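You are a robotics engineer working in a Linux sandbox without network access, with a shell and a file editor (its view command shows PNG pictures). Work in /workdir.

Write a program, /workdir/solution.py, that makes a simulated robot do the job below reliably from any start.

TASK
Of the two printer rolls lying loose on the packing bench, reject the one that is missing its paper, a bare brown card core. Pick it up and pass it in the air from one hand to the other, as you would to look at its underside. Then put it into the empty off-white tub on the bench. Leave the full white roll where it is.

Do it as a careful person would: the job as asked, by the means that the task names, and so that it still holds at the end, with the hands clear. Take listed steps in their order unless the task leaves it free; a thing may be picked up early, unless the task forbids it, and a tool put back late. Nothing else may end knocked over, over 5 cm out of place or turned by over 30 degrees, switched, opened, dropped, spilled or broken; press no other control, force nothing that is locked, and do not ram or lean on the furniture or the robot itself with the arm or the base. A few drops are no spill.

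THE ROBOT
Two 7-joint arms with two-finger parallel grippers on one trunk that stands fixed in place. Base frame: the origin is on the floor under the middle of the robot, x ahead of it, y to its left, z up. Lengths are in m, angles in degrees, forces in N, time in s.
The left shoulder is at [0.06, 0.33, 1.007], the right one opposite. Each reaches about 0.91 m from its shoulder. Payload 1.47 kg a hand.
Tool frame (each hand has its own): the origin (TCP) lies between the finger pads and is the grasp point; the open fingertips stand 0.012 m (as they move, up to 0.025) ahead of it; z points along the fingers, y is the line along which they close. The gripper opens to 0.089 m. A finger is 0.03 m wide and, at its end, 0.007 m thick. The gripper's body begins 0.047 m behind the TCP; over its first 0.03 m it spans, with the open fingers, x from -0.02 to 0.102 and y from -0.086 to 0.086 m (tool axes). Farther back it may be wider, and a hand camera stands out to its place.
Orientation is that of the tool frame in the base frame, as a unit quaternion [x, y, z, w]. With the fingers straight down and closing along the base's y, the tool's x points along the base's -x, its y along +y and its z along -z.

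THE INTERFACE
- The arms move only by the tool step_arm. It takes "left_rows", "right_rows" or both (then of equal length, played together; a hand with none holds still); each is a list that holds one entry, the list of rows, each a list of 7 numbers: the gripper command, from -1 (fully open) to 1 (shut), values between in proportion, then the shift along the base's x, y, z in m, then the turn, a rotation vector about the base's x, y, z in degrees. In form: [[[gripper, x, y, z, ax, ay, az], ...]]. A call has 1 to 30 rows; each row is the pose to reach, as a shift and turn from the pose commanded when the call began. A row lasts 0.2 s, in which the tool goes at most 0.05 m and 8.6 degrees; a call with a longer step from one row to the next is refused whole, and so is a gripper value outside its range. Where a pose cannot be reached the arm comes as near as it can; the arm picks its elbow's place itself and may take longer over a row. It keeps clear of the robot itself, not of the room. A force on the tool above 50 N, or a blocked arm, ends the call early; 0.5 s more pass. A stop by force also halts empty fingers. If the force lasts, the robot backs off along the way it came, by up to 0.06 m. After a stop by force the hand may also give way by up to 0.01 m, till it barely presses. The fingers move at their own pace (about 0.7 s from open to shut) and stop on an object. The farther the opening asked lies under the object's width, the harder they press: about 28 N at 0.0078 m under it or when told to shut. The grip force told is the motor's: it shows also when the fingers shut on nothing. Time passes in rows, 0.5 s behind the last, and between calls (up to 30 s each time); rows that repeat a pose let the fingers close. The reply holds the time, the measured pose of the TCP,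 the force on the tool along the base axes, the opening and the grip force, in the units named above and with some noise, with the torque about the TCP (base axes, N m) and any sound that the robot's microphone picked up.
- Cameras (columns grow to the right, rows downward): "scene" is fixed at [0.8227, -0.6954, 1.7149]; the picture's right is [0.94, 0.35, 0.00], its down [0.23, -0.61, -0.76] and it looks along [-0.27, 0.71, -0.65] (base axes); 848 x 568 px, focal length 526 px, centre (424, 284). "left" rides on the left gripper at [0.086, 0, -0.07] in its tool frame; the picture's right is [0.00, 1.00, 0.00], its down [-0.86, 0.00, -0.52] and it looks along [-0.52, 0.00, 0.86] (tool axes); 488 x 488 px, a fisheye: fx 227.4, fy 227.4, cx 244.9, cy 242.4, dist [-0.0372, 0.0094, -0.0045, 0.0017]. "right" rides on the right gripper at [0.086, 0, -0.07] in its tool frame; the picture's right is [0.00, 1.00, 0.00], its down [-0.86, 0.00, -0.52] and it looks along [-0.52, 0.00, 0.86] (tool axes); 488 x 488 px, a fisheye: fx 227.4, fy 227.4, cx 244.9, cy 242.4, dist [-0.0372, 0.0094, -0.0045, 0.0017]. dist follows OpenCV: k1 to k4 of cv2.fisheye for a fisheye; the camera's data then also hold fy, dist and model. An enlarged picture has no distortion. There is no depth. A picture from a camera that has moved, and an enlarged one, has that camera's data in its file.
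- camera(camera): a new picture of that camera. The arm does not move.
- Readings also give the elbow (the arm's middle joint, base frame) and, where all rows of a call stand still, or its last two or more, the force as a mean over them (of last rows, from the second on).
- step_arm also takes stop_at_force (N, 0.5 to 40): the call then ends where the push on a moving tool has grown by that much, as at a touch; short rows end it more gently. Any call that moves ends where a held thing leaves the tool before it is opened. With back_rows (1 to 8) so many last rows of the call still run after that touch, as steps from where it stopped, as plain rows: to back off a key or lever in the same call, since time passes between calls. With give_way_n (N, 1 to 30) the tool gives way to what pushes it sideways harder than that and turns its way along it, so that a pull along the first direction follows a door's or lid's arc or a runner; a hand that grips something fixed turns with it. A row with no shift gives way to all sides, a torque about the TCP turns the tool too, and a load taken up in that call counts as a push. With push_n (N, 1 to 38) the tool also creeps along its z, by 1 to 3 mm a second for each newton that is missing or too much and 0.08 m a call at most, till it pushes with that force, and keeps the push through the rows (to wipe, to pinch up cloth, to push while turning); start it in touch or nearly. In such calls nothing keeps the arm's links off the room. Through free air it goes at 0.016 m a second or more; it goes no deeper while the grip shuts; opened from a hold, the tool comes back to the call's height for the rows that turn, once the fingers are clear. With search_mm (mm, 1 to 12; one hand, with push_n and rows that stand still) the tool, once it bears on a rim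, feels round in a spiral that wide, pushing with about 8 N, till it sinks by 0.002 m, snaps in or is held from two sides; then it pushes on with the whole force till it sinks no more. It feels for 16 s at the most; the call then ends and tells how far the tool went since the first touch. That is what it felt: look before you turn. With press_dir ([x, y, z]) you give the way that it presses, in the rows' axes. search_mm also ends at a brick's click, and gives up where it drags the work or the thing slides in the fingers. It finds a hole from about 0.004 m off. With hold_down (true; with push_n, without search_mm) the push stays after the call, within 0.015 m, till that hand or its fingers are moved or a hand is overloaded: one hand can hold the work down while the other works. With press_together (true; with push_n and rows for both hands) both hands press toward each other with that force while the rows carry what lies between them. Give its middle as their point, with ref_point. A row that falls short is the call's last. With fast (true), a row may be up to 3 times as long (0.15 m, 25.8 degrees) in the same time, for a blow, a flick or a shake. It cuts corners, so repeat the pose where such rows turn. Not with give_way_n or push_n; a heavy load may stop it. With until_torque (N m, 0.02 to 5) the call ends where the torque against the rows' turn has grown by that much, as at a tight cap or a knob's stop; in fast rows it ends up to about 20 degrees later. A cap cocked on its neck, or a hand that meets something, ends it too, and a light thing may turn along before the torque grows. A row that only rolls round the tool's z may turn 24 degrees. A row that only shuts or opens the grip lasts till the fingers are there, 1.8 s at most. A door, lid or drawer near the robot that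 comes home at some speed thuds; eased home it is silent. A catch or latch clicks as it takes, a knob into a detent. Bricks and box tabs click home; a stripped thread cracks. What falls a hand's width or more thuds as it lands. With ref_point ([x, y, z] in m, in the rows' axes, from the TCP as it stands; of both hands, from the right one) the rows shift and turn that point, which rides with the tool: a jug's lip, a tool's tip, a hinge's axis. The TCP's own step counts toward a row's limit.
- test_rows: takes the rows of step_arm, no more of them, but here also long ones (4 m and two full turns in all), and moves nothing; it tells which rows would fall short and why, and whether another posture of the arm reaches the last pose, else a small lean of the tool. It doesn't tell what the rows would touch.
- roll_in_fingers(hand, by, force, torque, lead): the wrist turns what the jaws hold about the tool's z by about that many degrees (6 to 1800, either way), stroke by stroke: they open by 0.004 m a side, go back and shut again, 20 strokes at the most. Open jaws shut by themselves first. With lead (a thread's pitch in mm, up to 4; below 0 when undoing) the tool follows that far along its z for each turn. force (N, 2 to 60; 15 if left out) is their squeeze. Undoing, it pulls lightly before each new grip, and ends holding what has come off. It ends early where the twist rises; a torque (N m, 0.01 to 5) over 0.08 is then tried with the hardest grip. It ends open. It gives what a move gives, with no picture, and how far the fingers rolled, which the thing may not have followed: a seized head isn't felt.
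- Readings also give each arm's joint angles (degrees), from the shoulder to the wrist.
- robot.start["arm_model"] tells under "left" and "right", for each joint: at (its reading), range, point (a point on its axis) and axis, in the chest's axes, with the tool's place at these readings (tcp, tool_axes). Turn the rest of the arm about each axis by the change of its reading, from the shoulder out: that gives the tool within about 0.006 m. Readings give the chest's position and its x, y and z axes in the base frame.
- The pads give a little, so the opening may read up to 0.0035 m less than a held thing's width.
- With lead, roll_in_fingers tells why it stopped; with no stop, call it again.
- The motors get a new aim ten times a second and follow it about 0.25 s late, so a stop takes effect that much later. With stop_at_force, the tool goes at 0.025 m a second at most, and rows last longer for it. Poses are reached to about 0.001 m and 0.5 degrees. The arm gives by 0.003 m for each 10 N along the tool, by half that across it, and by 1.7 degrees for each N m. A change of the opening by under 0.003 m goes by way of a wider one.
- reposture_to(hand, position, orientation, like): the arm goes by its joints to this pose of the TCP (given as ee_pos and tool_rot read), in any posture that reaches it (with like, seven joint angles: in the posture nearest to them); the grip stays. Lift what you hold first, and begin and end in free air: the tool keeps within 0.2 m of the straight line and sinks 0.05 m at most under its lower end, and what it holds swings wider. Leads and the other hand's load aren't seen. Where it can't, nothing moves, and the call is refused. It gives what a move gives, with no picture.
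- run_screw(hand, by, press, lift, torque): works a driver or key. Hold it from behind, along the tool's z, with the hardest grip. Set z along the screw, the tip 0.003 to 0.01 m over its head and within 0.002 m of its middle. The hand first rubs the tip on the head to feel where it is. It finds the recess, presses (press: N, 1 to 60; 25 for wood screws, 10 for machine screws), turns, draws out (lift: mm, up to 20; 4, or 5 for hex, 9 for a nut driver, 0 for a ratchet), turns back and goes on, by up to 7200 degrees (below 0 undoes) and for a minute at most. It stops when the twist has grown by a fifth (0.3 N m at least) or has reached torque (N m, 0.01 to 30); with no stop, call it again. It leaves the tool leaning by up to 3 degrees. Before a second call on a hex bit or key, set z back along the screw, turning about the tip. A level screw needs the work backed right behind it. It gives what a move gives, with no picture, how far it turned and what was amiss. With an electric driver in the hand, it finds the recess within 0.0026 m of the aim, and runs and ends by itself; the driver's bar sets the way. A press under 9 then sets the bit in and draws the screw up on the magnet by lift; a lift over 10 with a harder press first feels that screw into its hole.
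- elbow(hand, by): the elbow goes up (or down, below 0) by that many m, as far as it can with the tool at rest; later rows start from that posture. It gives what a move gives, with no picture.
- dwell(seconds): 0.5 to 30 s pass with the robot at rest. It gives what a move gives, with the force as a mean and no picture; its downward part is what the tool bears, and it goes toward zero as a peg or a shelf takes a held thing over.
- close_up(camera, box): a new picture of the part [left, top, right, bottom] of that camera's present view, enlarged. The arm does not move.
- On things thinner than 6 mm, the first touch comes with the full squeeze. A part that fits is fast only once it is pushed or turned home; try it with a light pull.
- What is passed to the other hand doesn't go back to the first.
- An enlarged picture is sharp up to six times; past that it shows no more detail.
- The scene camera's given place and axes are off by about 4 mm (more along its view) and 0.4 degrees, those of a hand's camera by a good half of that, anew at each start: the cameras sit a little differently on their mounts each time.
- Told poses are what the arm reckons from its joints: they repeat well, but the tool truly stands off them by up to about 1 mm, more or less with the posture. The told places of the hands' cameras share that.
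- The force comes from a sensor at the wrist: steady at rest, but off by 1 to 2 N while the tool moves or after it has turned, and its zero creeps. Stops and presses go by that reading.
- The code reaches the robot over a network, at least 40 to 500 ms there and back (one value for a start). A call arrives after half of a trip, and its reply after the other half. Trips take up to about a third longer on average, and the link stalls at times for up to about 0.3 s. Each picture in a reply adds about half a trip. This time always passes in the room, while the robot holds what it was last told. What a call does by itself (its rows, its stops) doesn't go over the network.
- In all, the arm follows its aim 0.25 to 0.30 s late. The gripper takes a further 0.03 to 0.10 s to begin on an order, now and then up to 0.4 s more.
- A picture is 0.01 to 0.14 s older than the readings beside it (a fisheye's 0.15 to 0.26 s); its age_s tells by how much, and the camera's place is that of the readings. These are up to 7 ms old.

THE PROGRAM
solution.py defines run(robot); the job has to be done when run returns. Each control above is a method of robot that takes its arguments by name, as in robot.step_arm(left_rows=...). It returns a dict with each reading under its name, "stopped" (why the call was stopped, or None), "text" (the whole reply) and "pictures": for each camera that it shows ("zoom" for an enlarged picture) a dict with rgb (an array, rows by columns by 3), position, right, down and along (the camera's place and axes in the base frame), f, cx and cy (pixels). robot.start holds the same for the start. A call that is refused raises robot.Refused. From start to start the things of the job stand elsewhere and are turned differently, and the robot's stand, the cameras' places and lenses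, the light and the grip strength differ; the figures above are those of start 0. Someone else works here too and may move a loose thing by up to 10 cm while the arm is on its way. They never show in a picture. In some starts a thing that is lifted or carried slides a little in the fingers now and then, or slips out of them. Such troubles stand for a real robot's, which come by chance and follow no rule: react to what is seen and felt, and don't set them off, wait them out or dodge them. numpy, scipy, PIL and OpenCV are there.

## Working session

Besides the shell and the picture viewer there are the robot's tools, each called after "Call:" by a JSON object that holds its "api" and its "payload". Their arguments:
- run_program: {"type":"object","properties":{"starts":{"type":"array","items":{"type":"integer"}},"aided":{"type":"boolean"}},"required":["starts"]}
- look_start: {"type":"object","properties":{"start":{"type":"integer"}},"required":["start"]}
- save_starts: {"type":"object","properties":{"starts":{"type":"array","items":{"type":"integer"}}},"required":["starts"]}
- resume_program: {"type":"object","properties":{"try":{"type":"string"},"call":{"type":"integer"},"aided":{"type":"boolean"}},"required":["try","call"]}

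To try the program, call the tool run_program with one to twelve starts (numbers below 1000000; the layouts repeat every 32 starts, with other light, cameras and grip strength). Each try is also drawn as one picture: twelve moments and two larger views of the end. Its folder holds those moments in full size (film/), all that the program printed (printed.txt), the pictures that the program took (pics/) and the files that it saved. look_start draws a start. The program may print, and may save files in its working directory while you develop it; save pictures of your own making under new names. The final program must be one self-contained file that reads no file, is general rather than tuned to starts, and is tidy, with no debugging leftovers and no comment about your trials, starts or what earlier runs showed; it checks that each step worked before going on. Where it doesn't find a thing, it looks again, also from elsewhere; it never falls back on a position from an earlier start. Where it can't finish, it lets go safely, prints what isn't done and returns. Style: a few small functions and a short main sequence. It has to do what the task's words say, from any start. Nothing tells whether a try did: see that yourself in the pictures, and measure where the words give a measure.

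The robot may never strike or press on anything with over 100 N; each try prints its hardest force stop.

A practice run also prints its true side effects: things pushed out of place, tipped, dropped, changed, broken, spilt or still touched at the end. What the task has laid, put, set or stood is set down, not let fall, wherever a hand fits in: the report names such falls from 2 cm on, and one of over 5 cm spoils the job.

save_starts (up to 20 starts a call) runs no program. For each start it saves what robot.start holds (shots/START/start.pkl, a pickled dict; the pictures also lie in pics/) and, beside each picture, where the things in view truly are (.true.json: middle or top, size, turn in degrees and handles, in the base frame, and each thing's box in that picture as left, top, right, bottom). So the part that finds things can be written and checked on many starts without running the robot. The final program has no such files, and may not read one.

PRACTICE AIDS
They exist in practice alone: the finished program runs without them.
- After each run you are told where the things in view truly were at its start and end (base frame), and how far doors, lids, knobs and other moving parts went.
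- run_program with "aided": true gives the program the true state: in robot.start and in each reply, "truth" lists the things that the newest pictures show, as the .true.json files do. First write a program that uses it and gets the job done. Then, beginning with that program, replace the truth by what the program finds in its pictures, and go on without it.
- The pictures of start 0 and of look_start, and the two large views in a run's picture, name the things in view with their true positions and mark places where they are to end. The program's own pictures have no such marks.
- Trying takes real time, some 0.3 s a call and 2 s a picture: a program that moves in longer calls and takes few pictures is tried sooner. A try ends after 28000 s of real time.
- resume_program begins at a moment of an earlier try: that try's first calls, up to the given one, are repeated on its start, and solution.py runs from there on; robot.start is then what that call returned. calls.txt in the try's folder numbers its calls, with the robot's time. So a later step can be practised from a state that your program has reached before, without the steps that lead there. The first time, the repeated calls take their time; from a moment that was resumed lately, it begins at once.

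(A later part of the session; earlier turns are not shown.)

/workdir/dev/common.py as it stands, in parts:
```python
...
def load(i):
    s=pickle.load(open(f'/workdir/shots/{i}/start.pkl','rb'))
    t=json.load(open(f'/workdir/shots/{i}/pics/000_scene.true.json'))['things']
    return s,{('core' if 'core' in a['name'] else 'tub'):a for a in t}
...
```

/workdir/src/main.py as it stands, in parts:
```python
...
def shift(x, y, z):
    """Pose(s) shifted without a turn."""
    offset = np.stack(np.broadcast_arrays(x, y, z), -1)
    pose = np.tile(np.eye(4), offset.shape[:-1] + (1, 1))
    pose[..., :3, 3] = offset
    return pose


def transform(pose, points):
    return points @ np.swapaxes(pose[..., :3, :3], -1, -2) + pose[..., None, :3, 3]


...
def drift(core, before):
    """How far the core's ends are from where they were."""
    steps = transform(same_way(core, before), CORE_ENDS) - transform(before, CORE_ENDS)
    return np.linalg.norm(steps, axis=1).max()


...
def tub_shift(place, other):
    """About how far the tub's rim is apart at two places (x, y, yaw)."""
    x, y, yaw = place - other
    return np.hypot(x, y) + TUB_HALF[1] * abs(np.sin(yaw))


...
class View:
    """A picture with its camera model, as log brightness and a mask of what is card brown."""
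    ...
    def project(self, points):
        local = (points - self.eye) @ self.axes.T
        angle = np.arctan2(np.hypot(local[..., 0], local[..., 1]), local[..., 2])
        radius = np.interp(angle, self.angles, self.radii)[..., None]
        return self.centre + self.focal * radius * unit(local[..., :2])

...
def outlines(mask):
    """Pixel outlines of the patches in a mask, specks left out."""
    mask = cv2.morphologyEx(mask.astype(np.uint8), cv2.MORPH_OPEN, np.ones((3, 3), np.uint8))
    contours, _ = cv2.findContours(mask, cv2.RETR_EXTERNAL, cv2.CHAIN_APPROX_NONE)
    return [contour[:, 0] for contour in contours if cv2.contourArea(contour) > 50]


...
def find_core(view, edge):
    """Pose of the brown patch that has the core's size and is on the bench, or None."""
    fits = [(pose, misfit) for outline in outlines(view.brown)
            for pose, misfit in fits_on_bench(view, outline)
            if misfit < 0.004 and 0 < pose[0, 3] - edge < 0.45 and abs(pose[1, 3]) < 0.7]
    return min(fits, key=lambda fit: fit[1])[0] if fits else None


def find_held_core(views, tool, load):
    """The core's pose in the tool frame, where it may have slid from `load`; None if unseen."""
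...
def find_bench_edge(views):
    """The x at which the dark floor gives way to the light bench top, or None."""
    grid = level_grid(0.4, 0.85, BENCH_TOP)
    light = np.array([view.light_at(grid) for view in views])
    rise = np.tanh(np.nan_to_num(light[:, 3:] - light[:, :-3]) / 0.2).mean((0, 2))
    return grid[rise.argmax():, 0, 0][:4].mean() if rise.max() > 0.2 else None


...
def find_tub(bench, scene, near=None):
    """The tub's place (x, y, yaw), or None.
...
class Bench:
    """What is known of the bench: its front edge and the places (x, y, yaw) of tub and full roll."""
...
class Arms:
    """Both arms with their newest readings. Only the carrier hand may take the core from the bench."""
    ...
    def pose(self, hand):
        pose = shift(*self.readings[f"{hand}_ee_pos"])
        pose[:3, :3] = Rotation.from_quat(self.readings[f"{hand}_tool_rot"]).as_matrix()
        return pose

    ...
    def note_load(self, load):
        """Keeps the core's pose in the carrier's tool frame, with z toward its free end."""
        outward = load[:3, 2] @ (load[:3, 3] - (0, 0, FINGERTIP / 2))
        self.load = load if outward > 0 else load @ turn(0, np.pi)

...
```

Call:
{"api": "run_program", "payload": {"starts": [256012,256013,256014,256015,256016,256017,256018,256019,256020,256021,256022,256023]}}

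```text
start 256012: the program ran to its end; ended at 108 s after 40 calls; force stops 0; side effects: none; picture: runs/024_start256012/film.png
truly, at the start (base frame, m): spent card core middle [0.808, 0.151, 0.895], turned 168.0 degrees; white tub middle [0.811, -0.121, 0.98], turned 79.0 degrees
truly, at the end (base frame, m): spent card core middle [0.784, -0.122, 0.936], turned 67.0 degrees; white tub middle [0.811, -0.121, 0.98], turned 79.0 degrees; paper roll middle [0.77, 0.418, 0.92], turned -90.0 degrees
truly, parts that move: print button slides from 0 (shut) to 5 (open) mm: -0 at the start, -0 to -0 on the way, -0 at the end; kitchen scale tare button slides from 0 (shut) to 2 (open) mm: -0 at the start, -0 to -0 on the way, -0 at the end; printer lid turns from 0 (shut) to 100 (open) degrees: -0 at the start, -0 to -0 on the way, -0 at the end; start button slides from 0 (shut) to 5 (open) mm: -0 at the start, -0 to -0 on the way, -0 at the end; main switch turns from 0 (shut) to 90 (open) degrees: 90 at the start, 90 to 90 on the way, 90 at the end
Done: the core was passed from hand to hand and is in the tub.

start 256013: the program ran to its end; ended at 106 s after 40 calls; force stops 0; side effects: none; picture: runs/024_start256013/film.png
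truly, at the start (base frame, m): spent card core middle [0.795, 0.142, 0.895], turned -26.0 degrees; white tub middle [0.735, -0.203, 0.98], turned -57.0 degrees
truly, at the end (base frame, m): spent card core middle [0.762, -0.213, 0.936], turned -88.0 degrees; white tub middle [0.735, -0.203, 0.98], turned -57.0 degrees; paper roll middle [0.808, 0.3, 0.92], turned -90.0 degrees
truly, parts that move: print button slides from 0 (shut) to 5 (open) mm: -0 at the start, -0 to -0 on the way, -0 at the end; kitchen scale tare button slides from 0 (shut) to 2 (open) mm: -0 at the start, -0 to -0 on the way, -0 at the end; printer lid turns from 0 (shut) to 100 (open) degrees: -0 at the start, -0 to -0 on the way, -0 at the end; start button slides from 0 (shut) to 5 (open) mm: -0 at the start, -0 to -0 on the way, -0 at the end; main switch turns from 0 (shut) to 90 (open) degrees: 90 at the start, 90 to 90 on the way, 90 at the end
Done: the core was passed from hand to hand and is in the tub.

start 256014: the program ran to its end; ended at 121 s after 45 calls; force stops 0; side effects: none; picture: runs/024_start256014/film.png
truly, at the start (base frame, m): spent card core middle [0.768, 0.265, 0.895], turned 96.0 degrees; white tub middle [0.846, -0.297, 0.98], turned 101.0 degrees
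truly, at the end (base frame, m): spent card core middle [0.818, -0.29, 0.936], turned -130.0 degrees; white tub middle [0.846, -0.297, 0.98], turned 101.0 degrees; paper roll middle [0.863, 0.35, 0.92], turned -90.0 degrees
truly, parts that move: kitchen scale tare button slides from 0 (shut) to 2 (open) mm: -0 at the start, -0 to -0 on the way, -0 at the end; print button slides from 0 (shut) to 5 (open) mm: -0 at the start, -0 to -0 on the way, -0 at the end; start button slides from 0 (shut) to 5 (open) mm: -0 at the start, -0 to -0 on the way, -0 at the end; stop button slides from 0 (shut) to 5 (open) mm: -0 at the start, -0 to -0 on the way, -0 at the end; main switch turns from 0 (shut) to 90 (open) degrees: 90 at the start, 90 to 90 on the way, 90 at the end; emergency stop button slides from 0 (shut) to 13 (open) mm: 0 at the start, 0 to 0 on the way, 0 at the end; reset button slides from 0 (shut) to 5 (open) mm: -0 at the start, -0 to -0 on the way, -0 at the end
Done: the core was passed from hand to hand and is in the tub.

start 256015: the program ran to its end; ended at 123 s after 41 calls; force stops 0; side effects: none; picture: runs/024_start256015/film.png
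truly, at the start (base frame, m): spent card core middle [0.78, 0.206, 0.895], turned 51.0 degrees; white tub middle [0.753, -0.063, 0.98], turned -25.0 degrees
truly, at the end (base frame, m): spent card core middle [0.782, -0.078, 0.936], turned -92.0 degrees; white tub middle [0.753, -0.063, 0.98], turned -25.0 degrees; paper roll middle [0.72, 0.342, 0.92], turned -90.0 degrees
truly, parts that move: print button slides from 0 (shut) to 5 (open) mm: -0 at the start, -0 to -0 on the way, -0 at the end; printer lid turns from 0 (shut) to 100 (open) degrees: -0 at the start, -0 to -0 on the way, -0 at the end
Done: the core was passed from hand to hand and is in the tub.

start 256016: the program ran to its end; ended at 125 s after 40 calls; force stops 0; side effects: none; picture: runs/024_start256016/film.png
truly, at the start (base frame, m): spent card core middle [0.738, 0.222, 0.895], turned -35.0 degrees; white tub middle [0.726, -0.018, 0.98], turned 129.0 degrees
truly, at the end (base frame, m): spent card core middle [0.773, -0.048, 0.936], turned -76.0 degrees; white tub middle [0.726, -0.018, 0.98], turned 129.0 degrees; paper roll middle [0.67, 0.408, 0.92], turned -90.0 degrees
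truly, parts that move: print button slides from 0 (shut) to 5 (open) mm: -0 at the start, -0 to -0 on the way, -0 at the end; printer lid turns from 0 (shut) to 100 (open) degrees: -0 at the start, -0 to -0 on the way, -0 at the end; kitchen scale tare button slides from 0 (shut) to 2 (open) mm: -0 at the start, -0 to -0 on the way, -0 at the end
Done: the core was passed from hand to hand and is in the tub.

start 256017: the program ran to its end; ended at 113 s after 46 calls; force stops 0; side effects: none; picture: runs/024_start256017/film.png
truly, at the start (base frame, m): spent card core middle [0.613, 0.138, 0.895], turned 45.0 degrees; white tub middle [0.665, -0.191, 0.98], turned 62.0 degrees
truly, at the end (base frame, m): spent card core middle [0.664, -0.186, 0.936], turned 19.0 degrees; white tub middle [0.665, -0.191, 0.98], turned 62.0 degrees; paper roll middle [0.62, 0.423, 0.92], turned -90.0 degrees
truly, parts that move: print button slides from 0 (shut) to 5 (open) mm: -0 at the start, -0 to -0 on the way, -0 at the end; printer lid turns from 0 (shut) to 100 (open) degrees: -0 at the start, -0 to -0 on the way, -0 at the end; start button slides from 0 (shut) to 5 (open) mm: -0 at the start, -0 to -0 on the way, -0 at the end; main switch turns from 0 (shut) to 90 (open) degrees: 90 at the start, 90 to 90 on the way, 90 at the end; stop button slides from 0 (shut) to 5 (open) mm: -0 at the start, -0 to -0 on the way, -0 at the end
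Done: the core was passed from hand to hand and is in the tub.

start 256018: the program ran to its end; ended at 142 s after 55 calls; force stops 0; side effects: none; picture: runs/024_start256018/film.png
truly, at the start (base frame, m): spent card core middle [0.785, 0.211, 0.895], turned 101.0 degrees; white tub middle [0.872, -0.122, 0.98], turned 148.0 degrees
truly, at the end (base frame, m): spent card core middle [0.844, -0.123, 0.898], turned 131.0 degrees; white tub middle [0.872, -0.122, 0.98], turned 148.0 degrees; paper roll middle [0.758, 0.4, 0.92], turned -90.0 degrees
truly, parts that move: print button slides from 0 (shut) to 5 (open) mm: -0 at the start, -0 to -0 on the way, -0 at the end; kitchen scale tare button slides from 0 (shut) to 2 (open) mm: -0 at the start, -0 to -0 on the way, -0 at the end; start button slides from 0 (shut) to 5 (open) mm: -0 at the start, -0 to -0 on the way, -0 at the end; main switch turns from 0 (shut) to 90 (open) degrees: 90 at the start, 90 to 90 on the way, 90 at the end; stop button slides from 0 (shut) to 5 (open) mm: -0 at the start, -0 to -0 on the way, -0 at the end
Done: the core was passed from hand to hand and is in the tub.

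start 256019: the program ran to its end; ended at 131 s after 44 calls; force stops 0; side effects: none; picture: runs/024_start256019/film.png
truly, at the start (base frame, m): spent card core middle [0.683, 0.243, 0.895], turned 156.0 degrees; white tub middle [0.771, -0.099, 0.98], turned 100.0 degrees
truly, at the end (base frame, m): spent card core middle [0.788, -0.089, 0.936], turned -51.0 degrees; white tub middle [0.771, -0.099, 0.98], turned 100.0 degrees; paper roll middle [0.737, 0.4, 0.92], turned -90.0 degrees
truly, parts that move: print button slides from 0 (shut) to 5 (open) mm: -0 at the start, -0 to -0 on the way, -0 at the end; printer lid turns from 0 (shut) to 100 (open) degrees: -0 at the start, -0 to -0 on the way, -0 at the end; kitchen scale tare button slides from 0 (shut) to 2 (open) mm: -0 at the start, -0 to -0 on the way, -0 at the end; start button slides from 0 (shut) to 5 (open) mm: -0 at the start, -0 to -0 on the way, -0 at the end; stop button slides from 0 (shut) to 5 (open) mm: -0 at the start, -0 to -0 on the way, -0 at the end; main switch turns from 0 (shut) to 90 (open) degrees: 90 at the start, 90 to 90 on the way, 90 at the end
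Done: the core was passed from hand to hand and is in the tub.

start 256020: the program ran to its end; ended at 101 s after 40 calls; force stops 0; side effects: none; picture: runs/024_start256020/film.png
truly, at the start (base frame, m): spent card core middle [0.732, 0.189, 0.895], turned -99.0 degrees; white tub middle [0.794, -0.126, 0.98], turned -115.0 degrees
truly, at the end (base frame, m): spent card core middle [0.815, -0.13, 0.936], turned -106.0 degrees; white tub middle [0.794, -0.126, 0.98], turned -115.0 degrees; paper roll middle [0.824, 0.4, 0.92], turned -90.0 degrees
truly, parts that move: print button slides from 0 (shut) to 5 (open) mm: -0 at the start, -0 to -0 on the way, -0 at the end; kitchen scale tare button slides from 0 (shut) to 2 (open) mm: -0 at the start, -0 to -0 on the way, -0 at the end; printer lid turns from 0 (shut) to 100 (open) degrees: -0 at the start, -0 to -0 on the way, -0 at the end; start button slides from 0 (shut) to 5 (open) mm: -0 at the start, -0 to -0 on the way, -0 at the end; main switch turns from 0 (shut) to 90 (open) degrees: 90 at the start, 90 to 90 on the way, 90 at the end; stop button slides from 0 (shut) to 5 (open) mm: -0 at the start, -0 to -0 on the way, -0 at the end
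Done: the core was passed from hand to hand and is in the tub.

start 256021: the program ran to its end; ended at 111 s after 40 calls; force stops 0; side effects: none; picture: runs/024_start256021/film.png
truly, at the start (base frame, m): spent card core middle [0.703, 0.162, 0.895], turned 29.0 degrees; white tub middle [0.717, -0.242, 0.98], turned 12.0 degrees
truly, at the end (base frame, m): spent card core middle [0.747, -0.24, 0.936], turned -99.0 degrees; white tub middle [0.717, -0.242, 0.98], turned 12.0 degrees; paper roll middle [0.72, 0.289, 0.92], turned -90.0 degrees
truly, parts that move: print button slides from 0 (shut) to 5 (open) mm: -0 at the start, -0 to -0 on the way, -0 at the end; kitchen scale tare button slides from 0 (shut) to 2 (open) mm: -0 at the start, -0 to -0 on the way, -0 at the end; printer lid turns from 0 (shut) to 100 (open) degrees: -0 at the start, -0 to -0 on the way, -0 at the end; main switch turns from 0 (shut) to 90 (open) degrees: 90 at the start, 90 to 90 on the way, 90 at the end
Done: the core was passed from hand to hand and is in the tub.

start 256022: the program ran to its end; ended at 117 s after 45 calls; force stops 0; side effects: none; picture: runs/024_start256022/film.png
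truly, at the start (base frame, m): spent card core middle [0.729, 0.162, 0.895], turned -38.0 degrees; white tub middle [0.794, -0.198, 0.98], turned -169.0 degrees
truly, at the end (base frame, m): spent card core middle [0.82, -0.193, 0.936], turned -78.0 degrees; white tub middle [0.794, -0.198, 0.98], turned -169.0 degrees; paper roll middle [0.72, 0.402, 0.92], turned -90.0 degrees
truly, parts that move: print button slides from 0 (shut) to 5 (open) mm: -0 at the start, -0 to -0 on the way, -0 at the end; printer lid turns from 0 (shut) to 100 (open) degrees: -0 at the start, -0 to -0 on the way, -0 at the end; kitchen scale tare button slides from 0 (shut) to 2 (open) mm: -0 at the start, -0 to -0 on the way, -0 at the end; main switch turns from 0 (shut) to 90 (open) degrees: 90 at the start, 90 to 90 on the way, 90 at the end; start button slides from 0 (shut) to 5 (open) mm: -0 at the start, -0 to -0 on the way, -0 at the end; emergency stop button slides from 0 (shut) to 13 (open) mm: 0 at the start, 0 to 0 on the way, 0 at the end; stop button slides from 0 (shut) to 5 (open) mm: -0 at the start, -0 to -0 on the way, -0 at the end
Done: the core was passed from hand to hand and is in the tub.

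start 256023: the program ran to its end; ended at 106 s after 41 calls; force stops 0; side effects: none; picture: runs/024_start256023/film.png
truly, at the start (base frame, m): spent card core middle [0.767, 0.133, 0.895], turned 116.0 degrees; white tub middle [0.791, -0.232, 0.98], turned -157.0 degrees
truly, at the end (base frame, m): spent card core middle [0.814, -0.222, 0.936], turned 157.0 degrees; white tub middle [0.791, -0.232, 0.98], turned -157.0 degrees; paper roll middle [0.77, 0.383, 0.92], turned -90.0 degrees
truly, parts that move: print button slides from 0 (shut) to 5 (open) mm: -0 at the start, -0 to -0 on the way, -0 at the end; kitchen scale tare button slides from 0 (shut) to 2 (open) mm: -0 at the start, -0 to -0 on the way, -0 at the end; printer lid turns from 0 (shut) to 100 (open) degrees: -0 at the start, -0 to -0 on the way, -0 at the end; start button slides from 0 (shut) to 5 (open) mm: -0 at the start, -0 to -0 on the way, -0 at the end; stop button slides from 0 (shut) to 5 (open) mm: -0 at the start, -0 to -0 on the way, -0 at the end; main switch turns from 0 (shut) to 90 (open) degrees: 90 at the start, 90 to 90 on the way, 90 at the end; reset button slides from 0 (shut) to 5 (open) mm: -0 at the start, -0 to -0 on the way, -0 at the end; emergency stop button slides from 0 (shut) to 13 (open) mm: 0 at the start, 0 to 0 on the way, 0 at the end
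Done: the core was passed from hand to hand and is in the tub.
```

View /workdir/runs/024_start256018/film.png

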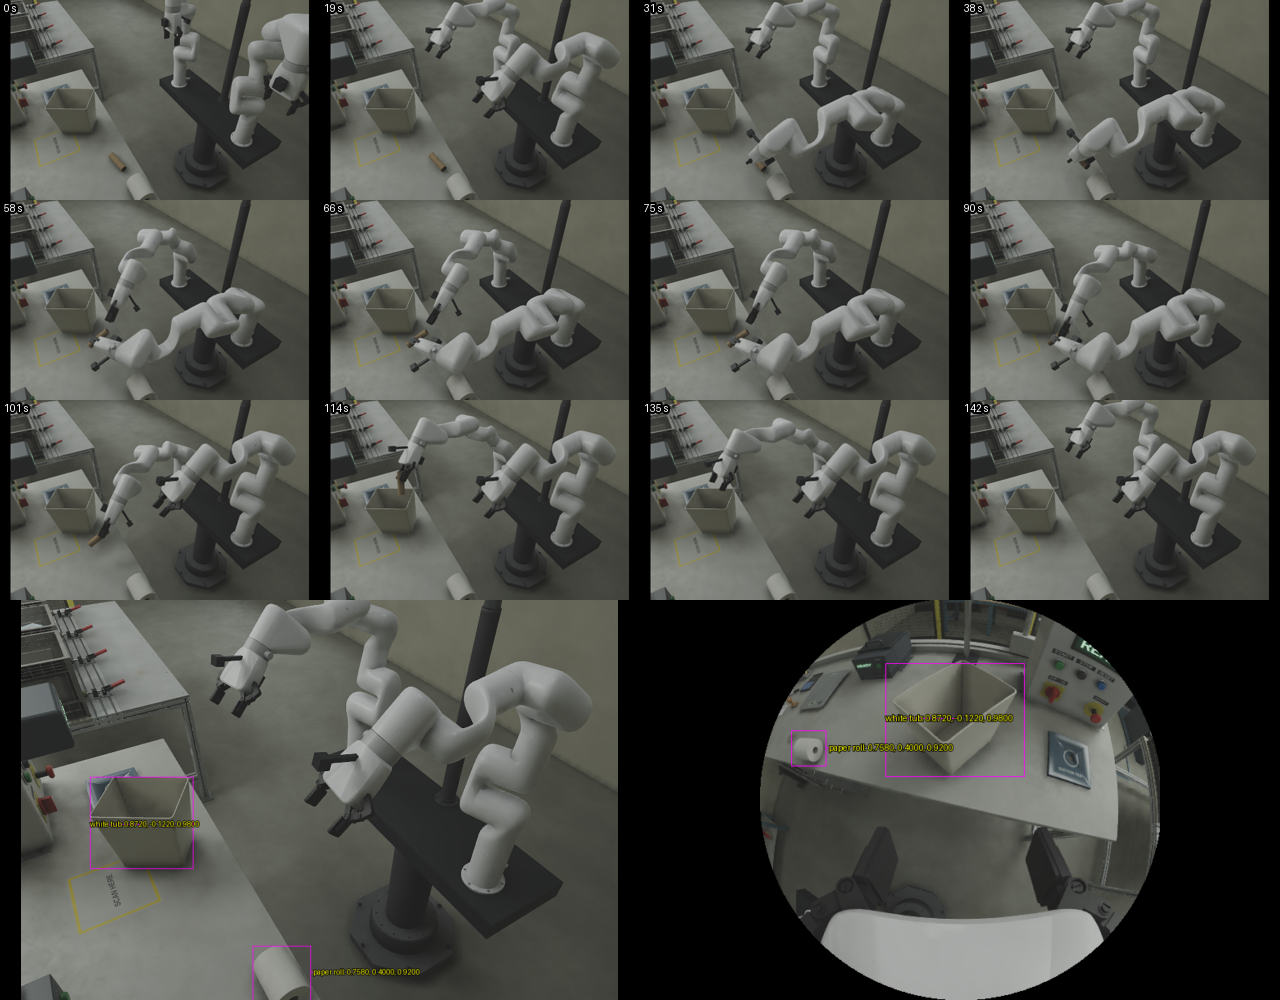

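```bash
cd /workdir && ls runs/024_start256018 runs/024_start256018/pics dev src; cut -c1-260 runs/024_start256018/calls.txt
```

```text
dev:
a.png
b.png
belief.py
belief2.py
build.sh
common.py
giveup.py
grid.py
held.pkl
held2.pkl
inject.py
main_36ok.py
main_before.py
mont.py
rec.py
t1.py
t10.py
t11.py
t12.py
t13.py
t14.py
t15.py
t16.py
t17.py
t18.py
t19.py
t2.py
t20.py
t21.py
t22.py
t23.py
t24.py
t25.py
t26.py
t27.py
t28.py
t29.npy
t29.py
t3.py
t30.py
t4.py
t5.py
t6.py
t7.py
t8.py
t9.py
tubs.pkl
worlds.pkl
wrap.py

runs/024_start256018:
calls.txt
film
film.png
pics
printed.txt
solution.py

runs/024_start256018/pics:
000_left.json
000_left.png
000_right.json
000_right.png
000_scene.json
000_scene.png
007_left.json
007_left.png
008_right.json
008_right.png
009_scene.json
009_scene.png
014_left.json
014_left.png
019_scene.json
019_scene.png
020_left.json
020_left.png
026_scene.json
026_scene.png
027_left.json
027_left.png
028_right.json
028_right.png
032_scene.json
032_scene.png
033_left.json
033_left.png
034_right.json
034_right.png
038_scene.json
038_scene.png
039_left.json
039_left.png
040_right.json
040_right.png
044_scene.json
044_scene.png
045_left.json
045_left.png
046_right.json
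046_right.png
056_scene.json
056_scene.png
059_scene.json
059_scene.png
060_right.json
060_right.png
061_right.json
061_right.png
069_right.json
069_right.png
070_scene.json
070_scene.png

src:
main.py
old
1 4.8 s step_arm
2 9.2 s step_arm
3 14.1 s step_arm
4 18.9 s step_arm
5 19.1 s camera
6 19.4 s camera
7 19.7 s camera
8 25.3 s step_arm
9 30.7 s step_arm
10 30.9 s camera
11 34.7 s step_arm
12 36.9 s step_arm
13 38.1 s step_arm
14 38.3 s camera
15 40.1 s camera
16 42.0 s step_arm
17 51.8 s step_arm
18 57.9 s step_arm
19 58.1 s camera
20 59.7 s camera
21 60.1 s camera
22 65.1 s step_arm
23 66.3 s step_arm
24 66.5 s camera
25 68.2 s camera
26 68.5 s camera
27 73.3 s step_arm
28 74.5 s step_arm
29 74.7 s camera
30 76.7 s camera
31 77.0 s camera
32 82.8 s step_arm
33 84.1 s step_arm
34 84.3 s camera
35 86.1 s camera
36 86.4 s camera
37 90.1 s step_arm
38 91.9 s step_arm
39 93.5 s step_arm
40 95.5 s step_arm
41 100.6 s step_arm
42 103.2 s step_arm
43 103.4 s camera
44 114.3 s step_arm
45 114.5 s camera
46 114.9 s camera
47 118.5 s camera
48 127.4 s step_arm
49 129.0 s step_arm
50 131.7 s step_arm
51 133.6 s step_arm
52 135.4 s step_arm
53 135.6 s camera
54 135.9 s camera
55 142.2 s step_arm
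```

```bash
cd /workdir && cat dev/mont.py; cat dev/common.py | head -60; cat runs/024_start256018/pics/027_left.json; cat dev/build.sh; sed -n 1,80p dev/wrap.py
```

```text
import cv2,numpy as np,sys
def mont(ims,cols,out,scale=1.0):
    ims=[cv2.imread(i) if isinstance(i,str) else i for i in ims]
    ims=[cv2.resize(i,None,fx=scale,fy=scale,interpolation=cv2.INTER_AREA) for i in ims]
    h=max(i.shape[0] for i in ims);w=max(i.shape[1] for i in ims)
    rows=(len(ims)+cols-1)//cols
    M=np.zeros((rows*h,cols*w,3),np.uint8)
    for k,i in enumerate(ims):
        M[k//cols*h:k//cols*h+i.shape[0],k%cols*w:k%cols*w+i.shape[1]]=i
    cv2.imwrite(out,M)
if __name__=='__main__':
    mont(sys.argv[4:],int(sys.argv[2]),sys.argv[1],float(sys.argv[3]))
import pickle,json,os,cv2,numpy as np
from mont import mont
STARTS=sorted(map(int,os.listdir('/workdir/shots')))
def load(i):
    s=pickle.load(open(f'/workdir/shots/{i}/start.pkl','rb'))
    t=json.load(open(f'/workdir/shots/{i}/pics/000_scene.true.json'))['things']
    return s,{('core' if 'core' in a['name'] else 'tub'):a for a in t}
def proj(p,P):
    d=np.asarray(P,float)-p['position']; x,y,z=d@p['right'],d@p['down'],d@p['along']
    if p.get('model')=='fisheye':
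        r=np.hypot(x,y)+1e-12; th=np.arctan2(r,z); k=p['dist']
        s=th*(1+k[0]*th**2+k[1]*th**4+k[2]*th**6+k[3]*th**8)/r
    else: s=1/z
    return np.stack([p['cx']+p['f']*x*s,p['cy']+p.get('fy',p['f'])*y*s],-1)
def ray(p,u,v):
    d=p['along']+p['right']*(u-p['cx'])/p['f']+p['down']*(v-p['cy'])/p['f']; return d/np.linalg.norm(d)
def onz(p,u,v,z):
    d=ray(p,u,v); return p['position']+d*(z-p['position'][2])/d[2]
def tri(obs):
    A=np.zeros((3,3));b=np.zeros(3)
    for p,u,v in obs:
        d=ray(p,u,v);M=np.eye(3)-np.outer(d,d);A+=M;b+=M@p['position']
    X=np.linalg.solve(A,b); return X,[np.round(proj(p,X)-[u,v],1) for p,u,v in obs]
def top(p,z=0.88,res=0.004,xr=(0.4,1.4),yr=(-0.7,0.8)):
    X,Y=np.meshgrid(np.arange(xr[1],xr[0],-res),np.arange(yr[1],yr[0],-res),indexing='ij')
    uv=proj(p,np.stack([X,Y,np.full_like(X,z)],-1)).astype(np.float32)
    return cv2.remap(p['rgb'][...,::-1].copy(),uv[...,0],uv[...,1],cv2.INTER_LINEAR)
{"position": [0.8884, 0.2467, 0.9938], "right": [0.4479, -0.1607, 0.8795], "down": [-0.8842, 0.0657, 0.4623], "along": [-0.132, -0.9848, -0.1128], "f": 227.4, "cx": 244.9, "cy": 242.4, "fy": 227.4, "dist": [-0.0372, 0.0094, -0.0045, 0.0017], "model": "fisheye", "age_s": 0.223}cd /workdir; cat src/main.py dev/wrap.py $@ > solution.py; python3 -c "import solution"

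# ---- dev wrapper
import pickle, time
DBG = {}; TRUTH = {}; CLOCK = [0]; REC = []
np.set_printoptions(precision=2, suppress=True, linewidth=250)
def LOG(what, **things):
    out = '%5.1f %s:' % (CLOCK[0], what)
    for key, v in things.items():
        name = {'core': 'spent card core', 'tub': 'white tub', 'roll': 'paper roll'}.get(key)
        if v is None or name is None:
            out += ' %s=%s' % (key, v if v is None else np.round(v, 3)); continue
        if v.ndim == 2: p, yaw = v[:3, 3], np.arctan2(v[1, 2], v[0, 2])
        else: p, yaw = v[:2], v[2]
        if name in TRUTH:
            t = TRUTH[name]
            out += ' %s err%s' % (key, np.rint(np.r_[1000 * (p - t['centre'][:len(p)]), (np.degrees(yaw) - t['yaw'] + 90) % 180 - 90]).astype(int).tolist())
        else: out += ' %s at%s' % (key, np.rint(np.r_[1000 * p, np.degrees(yaw)]).astype(int).tolist())
    open('log.txt', 'a').write(out + '\n')
class Spy:
    def __init__(s, r):
        s.r, s.start, s.Refused, s.last = r, r.start, r.Refused, r.start
    def __getattr__(s, name):
        def call(**k):
            o = getattr(s.r, name)(**k)
            for t in o.get('truth') or []: TRUTH[t['name']] = t
            CLOCK[0] = o.get('time_s', CLOCK[0])
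            if name == 'step_arm':
                s.last = o
                heard = [l for l in o['text'].splitlines() if 'heard' in l]
                h = 'left' if 'left_rows' in k else 'right'
                open('moves.txt', 'a').write('%5.1f %s n%d %s %s f%s gaps %s %s %s %s %s %s %s\n' % (CLOCK[0], h, len(k[h + '_rows'][0]), o[h + '_ee_pos'], np.int32(o[h + '_joint angles']), o[h + '_contact_force'], o['left_finger_gap'], o['left_finger_force'], o['right_finger_gap'], o['right_finger_force'], o['stopped'], heard, [(t['centre'], t['yaw'], t['tilt']) for t in o.get('truth') or [] if t['name'] in ('spent card core', 'white tub')]))
                if o['stopped'] or heard: print('%.1f' % CLOCK[0], h, str(o['stopped'])[:90], heard)
            if name == 'camera':
                REC.append(dict(camera=k['camera'], t=CLOCK[0], picture=o['pictures'][k['camera']], truth=o.get('truth'), readings={a: b for a, b in s.last.items() if a.startswith(('left_', 'right_'))}))
            return o
        return call
def hook(name, after):
    f = globals()[name]
    def g(*a, **k):
        r = f(*a, **k); after(r, *a); return r
    globals()[name] = g
SC = []
hook('refine', lambda r, *a: SC.append(r[1]))
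hook('fit_core', lambda r, *a: DBG.update(misfit=r[1]))
def _tub(r, bench, *views):
    LOG('tub%d' % len(views), tub=r, s=SC[-len(views):])
hook('find_tub', _tub)
hook('find_roll', lambda r, *a: LOG('roll', roll=r, s=SC[-1]))
hook('find_core', lambda r, *a: LOG('core', core=r))
def _held(r, views, tool, load):
    REC[-1]['check'] = ('?', len(views), tool, load)
    LOG('held%d' % len(views), core=None if r is None else tool @ r, slid=None if r is None else drift(r, load), misfit=DBG['misfit'])
hook('find_held_core', _held)
hook('plan_lowering', lambda r, bench, load: LOG('lower', gap=lowest(r[1] @ load) - TUB_FLOOR))
hook('core_is_in_tub', lambda r, *a: LOG('peek', ok=int(r)))
_run = run
def run(robot):
    t0 = time.process_time()
    try: _run(Spy(robot))
    finally:
        for r in REC: r['picture'] = {a: (cv2.imencode('.png', b)[1] if a == 'rgb' else b) for a, b in r['picture'].items()}
        pickle.dump(dict(start={a: b for a, b in robot.start.items()}, rec=REC), open('rec.pkl', 'wb'))
        print('t %.0f cpu %.0f' % (CLOCK[0], time.process_time() - t0))
```

```bash
cd /workdir && python3 - <<'E'
from PIL import Image
d='runs/024_start256018/pics/'
n=[['020_left','027_left','033_left','039_left','045_left'],['020_left','028_right','034_right','040_right','046_right']]
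im=Image.new('RGB',(5*360,2*360))
for j,r in enumerate(n):
    for i,x in enumerate(r):
        im.paste(Image.open(d+x+'.png').crop((94,94,394,394)).resize((360,360),Image.LANCZOS),(i*360,j*360))
im.save('dev/lineup18.png')
E
```

```text
(no output)
```

View /workdir/dev/lineup18.png

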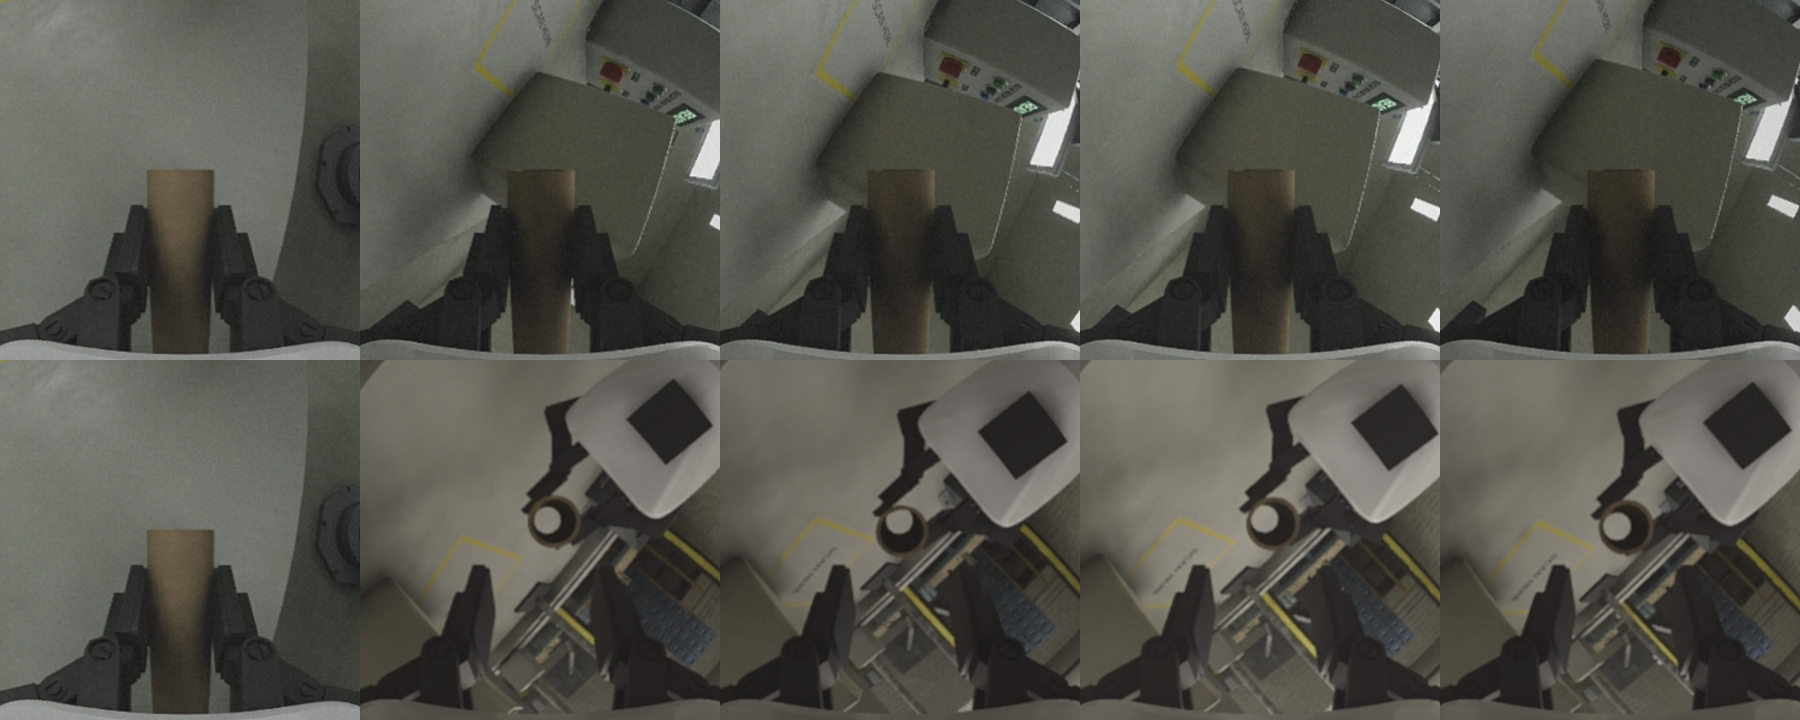

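Call:
{"api": "save_starts", "payload": {"starts": [256018,256014,256017,256019,256022]}}

```text
shots/256018: start.pkl, pics/000_scene.true.json, pics/000_right.true.json, pics/000_left.true.json
shots/256014: start.pkl, pics/000_scene.true.json, pics/000_right.true.json, pics/000_left.true.json
shots/256017: start.pkl, pics/000_scene.true.json, pics/000_right.true.json, pics/000_left.true.json
shots/256019: start.pkl, pics/000_scene.true.json, pics/000_right.true.json, pics/000_left.true.json
shots/256022: start.pkl, pics/000_scene.true.json, pics/000_right.true.json, pics/000_left.true.json
```

```bash
cd /workdir && cat > dev/t31.py <<'E'
import sys,glob,json,pickle,os,numpy as np,cv2
sys.path.insert(0,'/workdir/src')
import main as M
from scipy.spatial.transform import Rotation
np.set_printoptions(precision=4,suppress=True,linewidth=200)
def pic(f):
    p=json.load(open(f[:-4]+'.json')); p={k:(np.array(v) if isinstance(v,list) else v) for k,v in p.items()}
    p['rgb']=cv2.imread(f)[...,::-1].copy(); return p
def cam(p):
    T=np.eye(4); T[:3,:3]=Rotation.from_matrix(np.array([p['right'],p['down'],p['along']]).T).as_matrix(); T[:3,3]=p['position']; return T
class R: pass
for d in sys.argv[1:]:
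    n=d.split('start')[-1]
    r=R(); r.start=pickle.load(open(f'/workdir/shots/{n}/start.pkl','rb'))
    arms=M.Arms(r)
    c2t={h:np.linalg.inv(cam(r.start['pictures'][h]))@arms.pose(h) for h in M.OTHER}
    def view(f):
        p=pic(f); h=f[:-4].split('_')[-1]
        if h=='scene': return M.View(p),None
        t=cam(p)@c2t[h]; return M.View(p,t,arms.mount[h]),t
    fs=[f for f in sorted(glob.glob(d+'/pics/*.png')) if not os.path.basename(f).startswith('000')]
    names=[f[:-4].split('_')[-1] for f in fs]
    bench=M.Bench(); bench.edge=M.find_bench_edge([M.View(p) for p in r.start['pictures'].values()])
    bench.tub=M.find_tub(bench,view(fs[2])[0],view(fs[1])[0]); print(n,'tub',bench.tub,names)
    i=3
    while names[i]=='left':
        v,t=view(fs[i]); core=M.find_core(v,bench.edge); i+=1
    v,t=view(fs[i+1]); grip=t@M.shift(0,0,M.STANDOFF)
    arms.note_load(np.linalg.inv(grip)@core); first=arms.load
    print('load',arms.load[:3,3],arms.load[:3,2])
    l=M.find_held_core([v],t,arms.load); print(' 1view',l[:3,3],l[:3,2],M.drift(l,arms.load))
    i+=2; k=0; ims=[]
    while names[i:i+3]==['scene','left','right']:
        tub=M.find_tub(bench,view(fs[i])[0]); (vl,t),(vr,_)=view(fs[i+1]),view(fs[i+2])
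        l=M.find_held_core([vl,vr],t,arms.load)
        print(' round',k,'tubshift %.3f'%M.tub_shift(tub,bench.tub),None if l is None else (l[:3,3],l[:3,2],'drift %.4f'%M.drift(l,arms.load),'from first %.4f'%M.drift(l,first)))
        col=[]
        for v,f in ((vl,fs[i+1]),(vr,fs[i+2])):
            im=np.clip(cv2.imread(f)*1.6,0,255).astype(np.uint8); im=cv2.resize(im,None,fx=2,fy=2)
            for o in M.outlines(v.brown): cv2.polylines(im,[o*2],True,(0,255,255),1)
            for P,c in ((first,(0,255,0)),(l,(0,0,255))):
                if P is None: continue
                a=np.linspace(0,6.3,30)
                for z in (-.052,.052):
                    q=v.project(M.transform(t@P,np.c_[.0146*np.cos(a),.0146*np.sin(a),a*0+z])); cv2.polylines(im,[np.int32(q*2+.5)],True,c,1)
            col.append(im[280:720,270:710])
        ims.append(np.vstack(col))
        if l is not None and M.drift(l,arms.load)>0.006: arms.note_load(l)
        i+=3;k+=1
    cv2.imwrite(f'/workdir/dev/lu{n}.png',np.hstack(ims))
E
python3 dev/t31.py runs/024_start256018 runs/024_start256014 runs/024_start256017 runs/024_start256019 runs/024_start256022
```

```text
256018 tub [ 0.8694 -0.123   2.5751] ['left', 'right', 'scene', 'left', 'scene', 'left', 'scene', 'left', 'right', 'scene', 'left', 'right', 'scene', 'left', 'right', 'scene', 'left', 'right', 'scene', 'scene', 'right', 'right', 'right', 'scene']
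load [-0.0187 -0.0001  0.0071] [-0.8416 -0.0033 -0.54  ]
 1view [-0.0176 -0.0001  0.0182] [-0.8898 -0.0033 -0.4564] 0.015557708181474696
 round 0 tubshift 0.000 (array([-0.0195, -0.0001,  0.0126]), array([-0.8732, -0.0033, -0.4873]), 'drift 0.0087', 'from first 0.0087')
 round 1 tubshift 0.000 (array([-0.0181, -0.0001,  0.0177]), array([-0.9091, -0.0033, -0.4165]), 'drift 0.0088', 'from first 0.0173')
 round 2 tubshift 0.000 (array([-0.0086, -0.0001,  0.0139]), array([-0.9128, -0.0033, -0.4085]), 'drift 0.0106', 'from first 0.0151')
 round 3 tubshift 0.000 (array([-0.0087, -0.0001,  0.0144]), array([-0.9138, -0.0033, -0.4061]), 'drift 0.0007', 'from first 0.0156')
256014 tub [ 0.8458 -0.2934  1.7621] ['left', 'right', 'scene', 'left', 'scene', 'left', 'scene', 'left', 'right', 'scene', 'scene', 'right', 'right', 'scene', 'right', 'right', 'right', 'scene']
load [-0.0209  0.0008  0.0118] [-0.9808  0.0041 -0.1951]
 1view [-0.0203  0.0008  0.012 ] [-0.9817  0.0041 -0.1905] 0.0007471369502364574
 round 0 tubshift 0.000 (array([-0.0206,  0.0008,  0.0107]), array([-0.9722,  0.0041, -0.234 ]), 'drift 0.0032', 'from first 0.0032')
256017 tub [ 0.6635 -0.1919  1.0848] ['left', 'right', 'scene', 'left', 'left', 'scene', 'left', 'scene', 'left', 'right', 'scene', 'scene', 'right', 'right', 'scene', 'right', 'right', 'right', 'scene']
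load [-0.0215  0.0009  0.0122] [-0.9999 -0.0004  0.0141]
 1view [-0.0218  0.0009  0.0099] [-0.9975 -0.0004 -0.0709] 0.006694486095980625
 round 0 tubshift 0.000 (array([-0.0226,  0.0009,  0.0107]), array([-0.9994, -0.0004, -0.036 ]), 'drift 0.0042', 'from first 0.0042')
256019 tub [ 0.7663 -0.1038  1.7452] ['left', 'right', 'scene', 'left', 'scene', 'left', 'scene', 'left', 'right', 'scene', 'scene', 'right', 'right', 'scene', 'right', 'right', 'right', 'scene']
load [-0.0223  0.0002  0.0118] [-1.     -0.0012  0.0019]
 1view [-0.0216  0.0002  0.011 ] [-0.9998 -0.0012 -0.0203] 0.0020805192712379256
 round 0 tubshift 0.000 (array([-0.0241,  0.0002,  0.0141]), array([-1.    , -0.0012,  0.0042]), 'drift 0.0030', 'from first 0.0030')
256022 tub [ 0.7943 -0.1968  0.2105] ['left', 'right', 'scene', 'left', 'scene', 'left', 'scene', 'left', 'right', 'scene', 'scene', 'right', 'right', 'scene', 'right', 'right', 'right', 'scene']
load [-0.0219 -0.0006  0.0107] [-0.996   0.0006 -0.0898]
 1view [-0.0214 -0.0006  0.0106] [-0.9957  0.0006 -0.0925] 0.00053013964291653
 round 0 tubshift 0.000 (array([-0.022 , -0.0006,  0.0126]), array([-0.9991,  0.0006, -0.0429]), 'drift 0.0043', 'from first 0.0043')
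```

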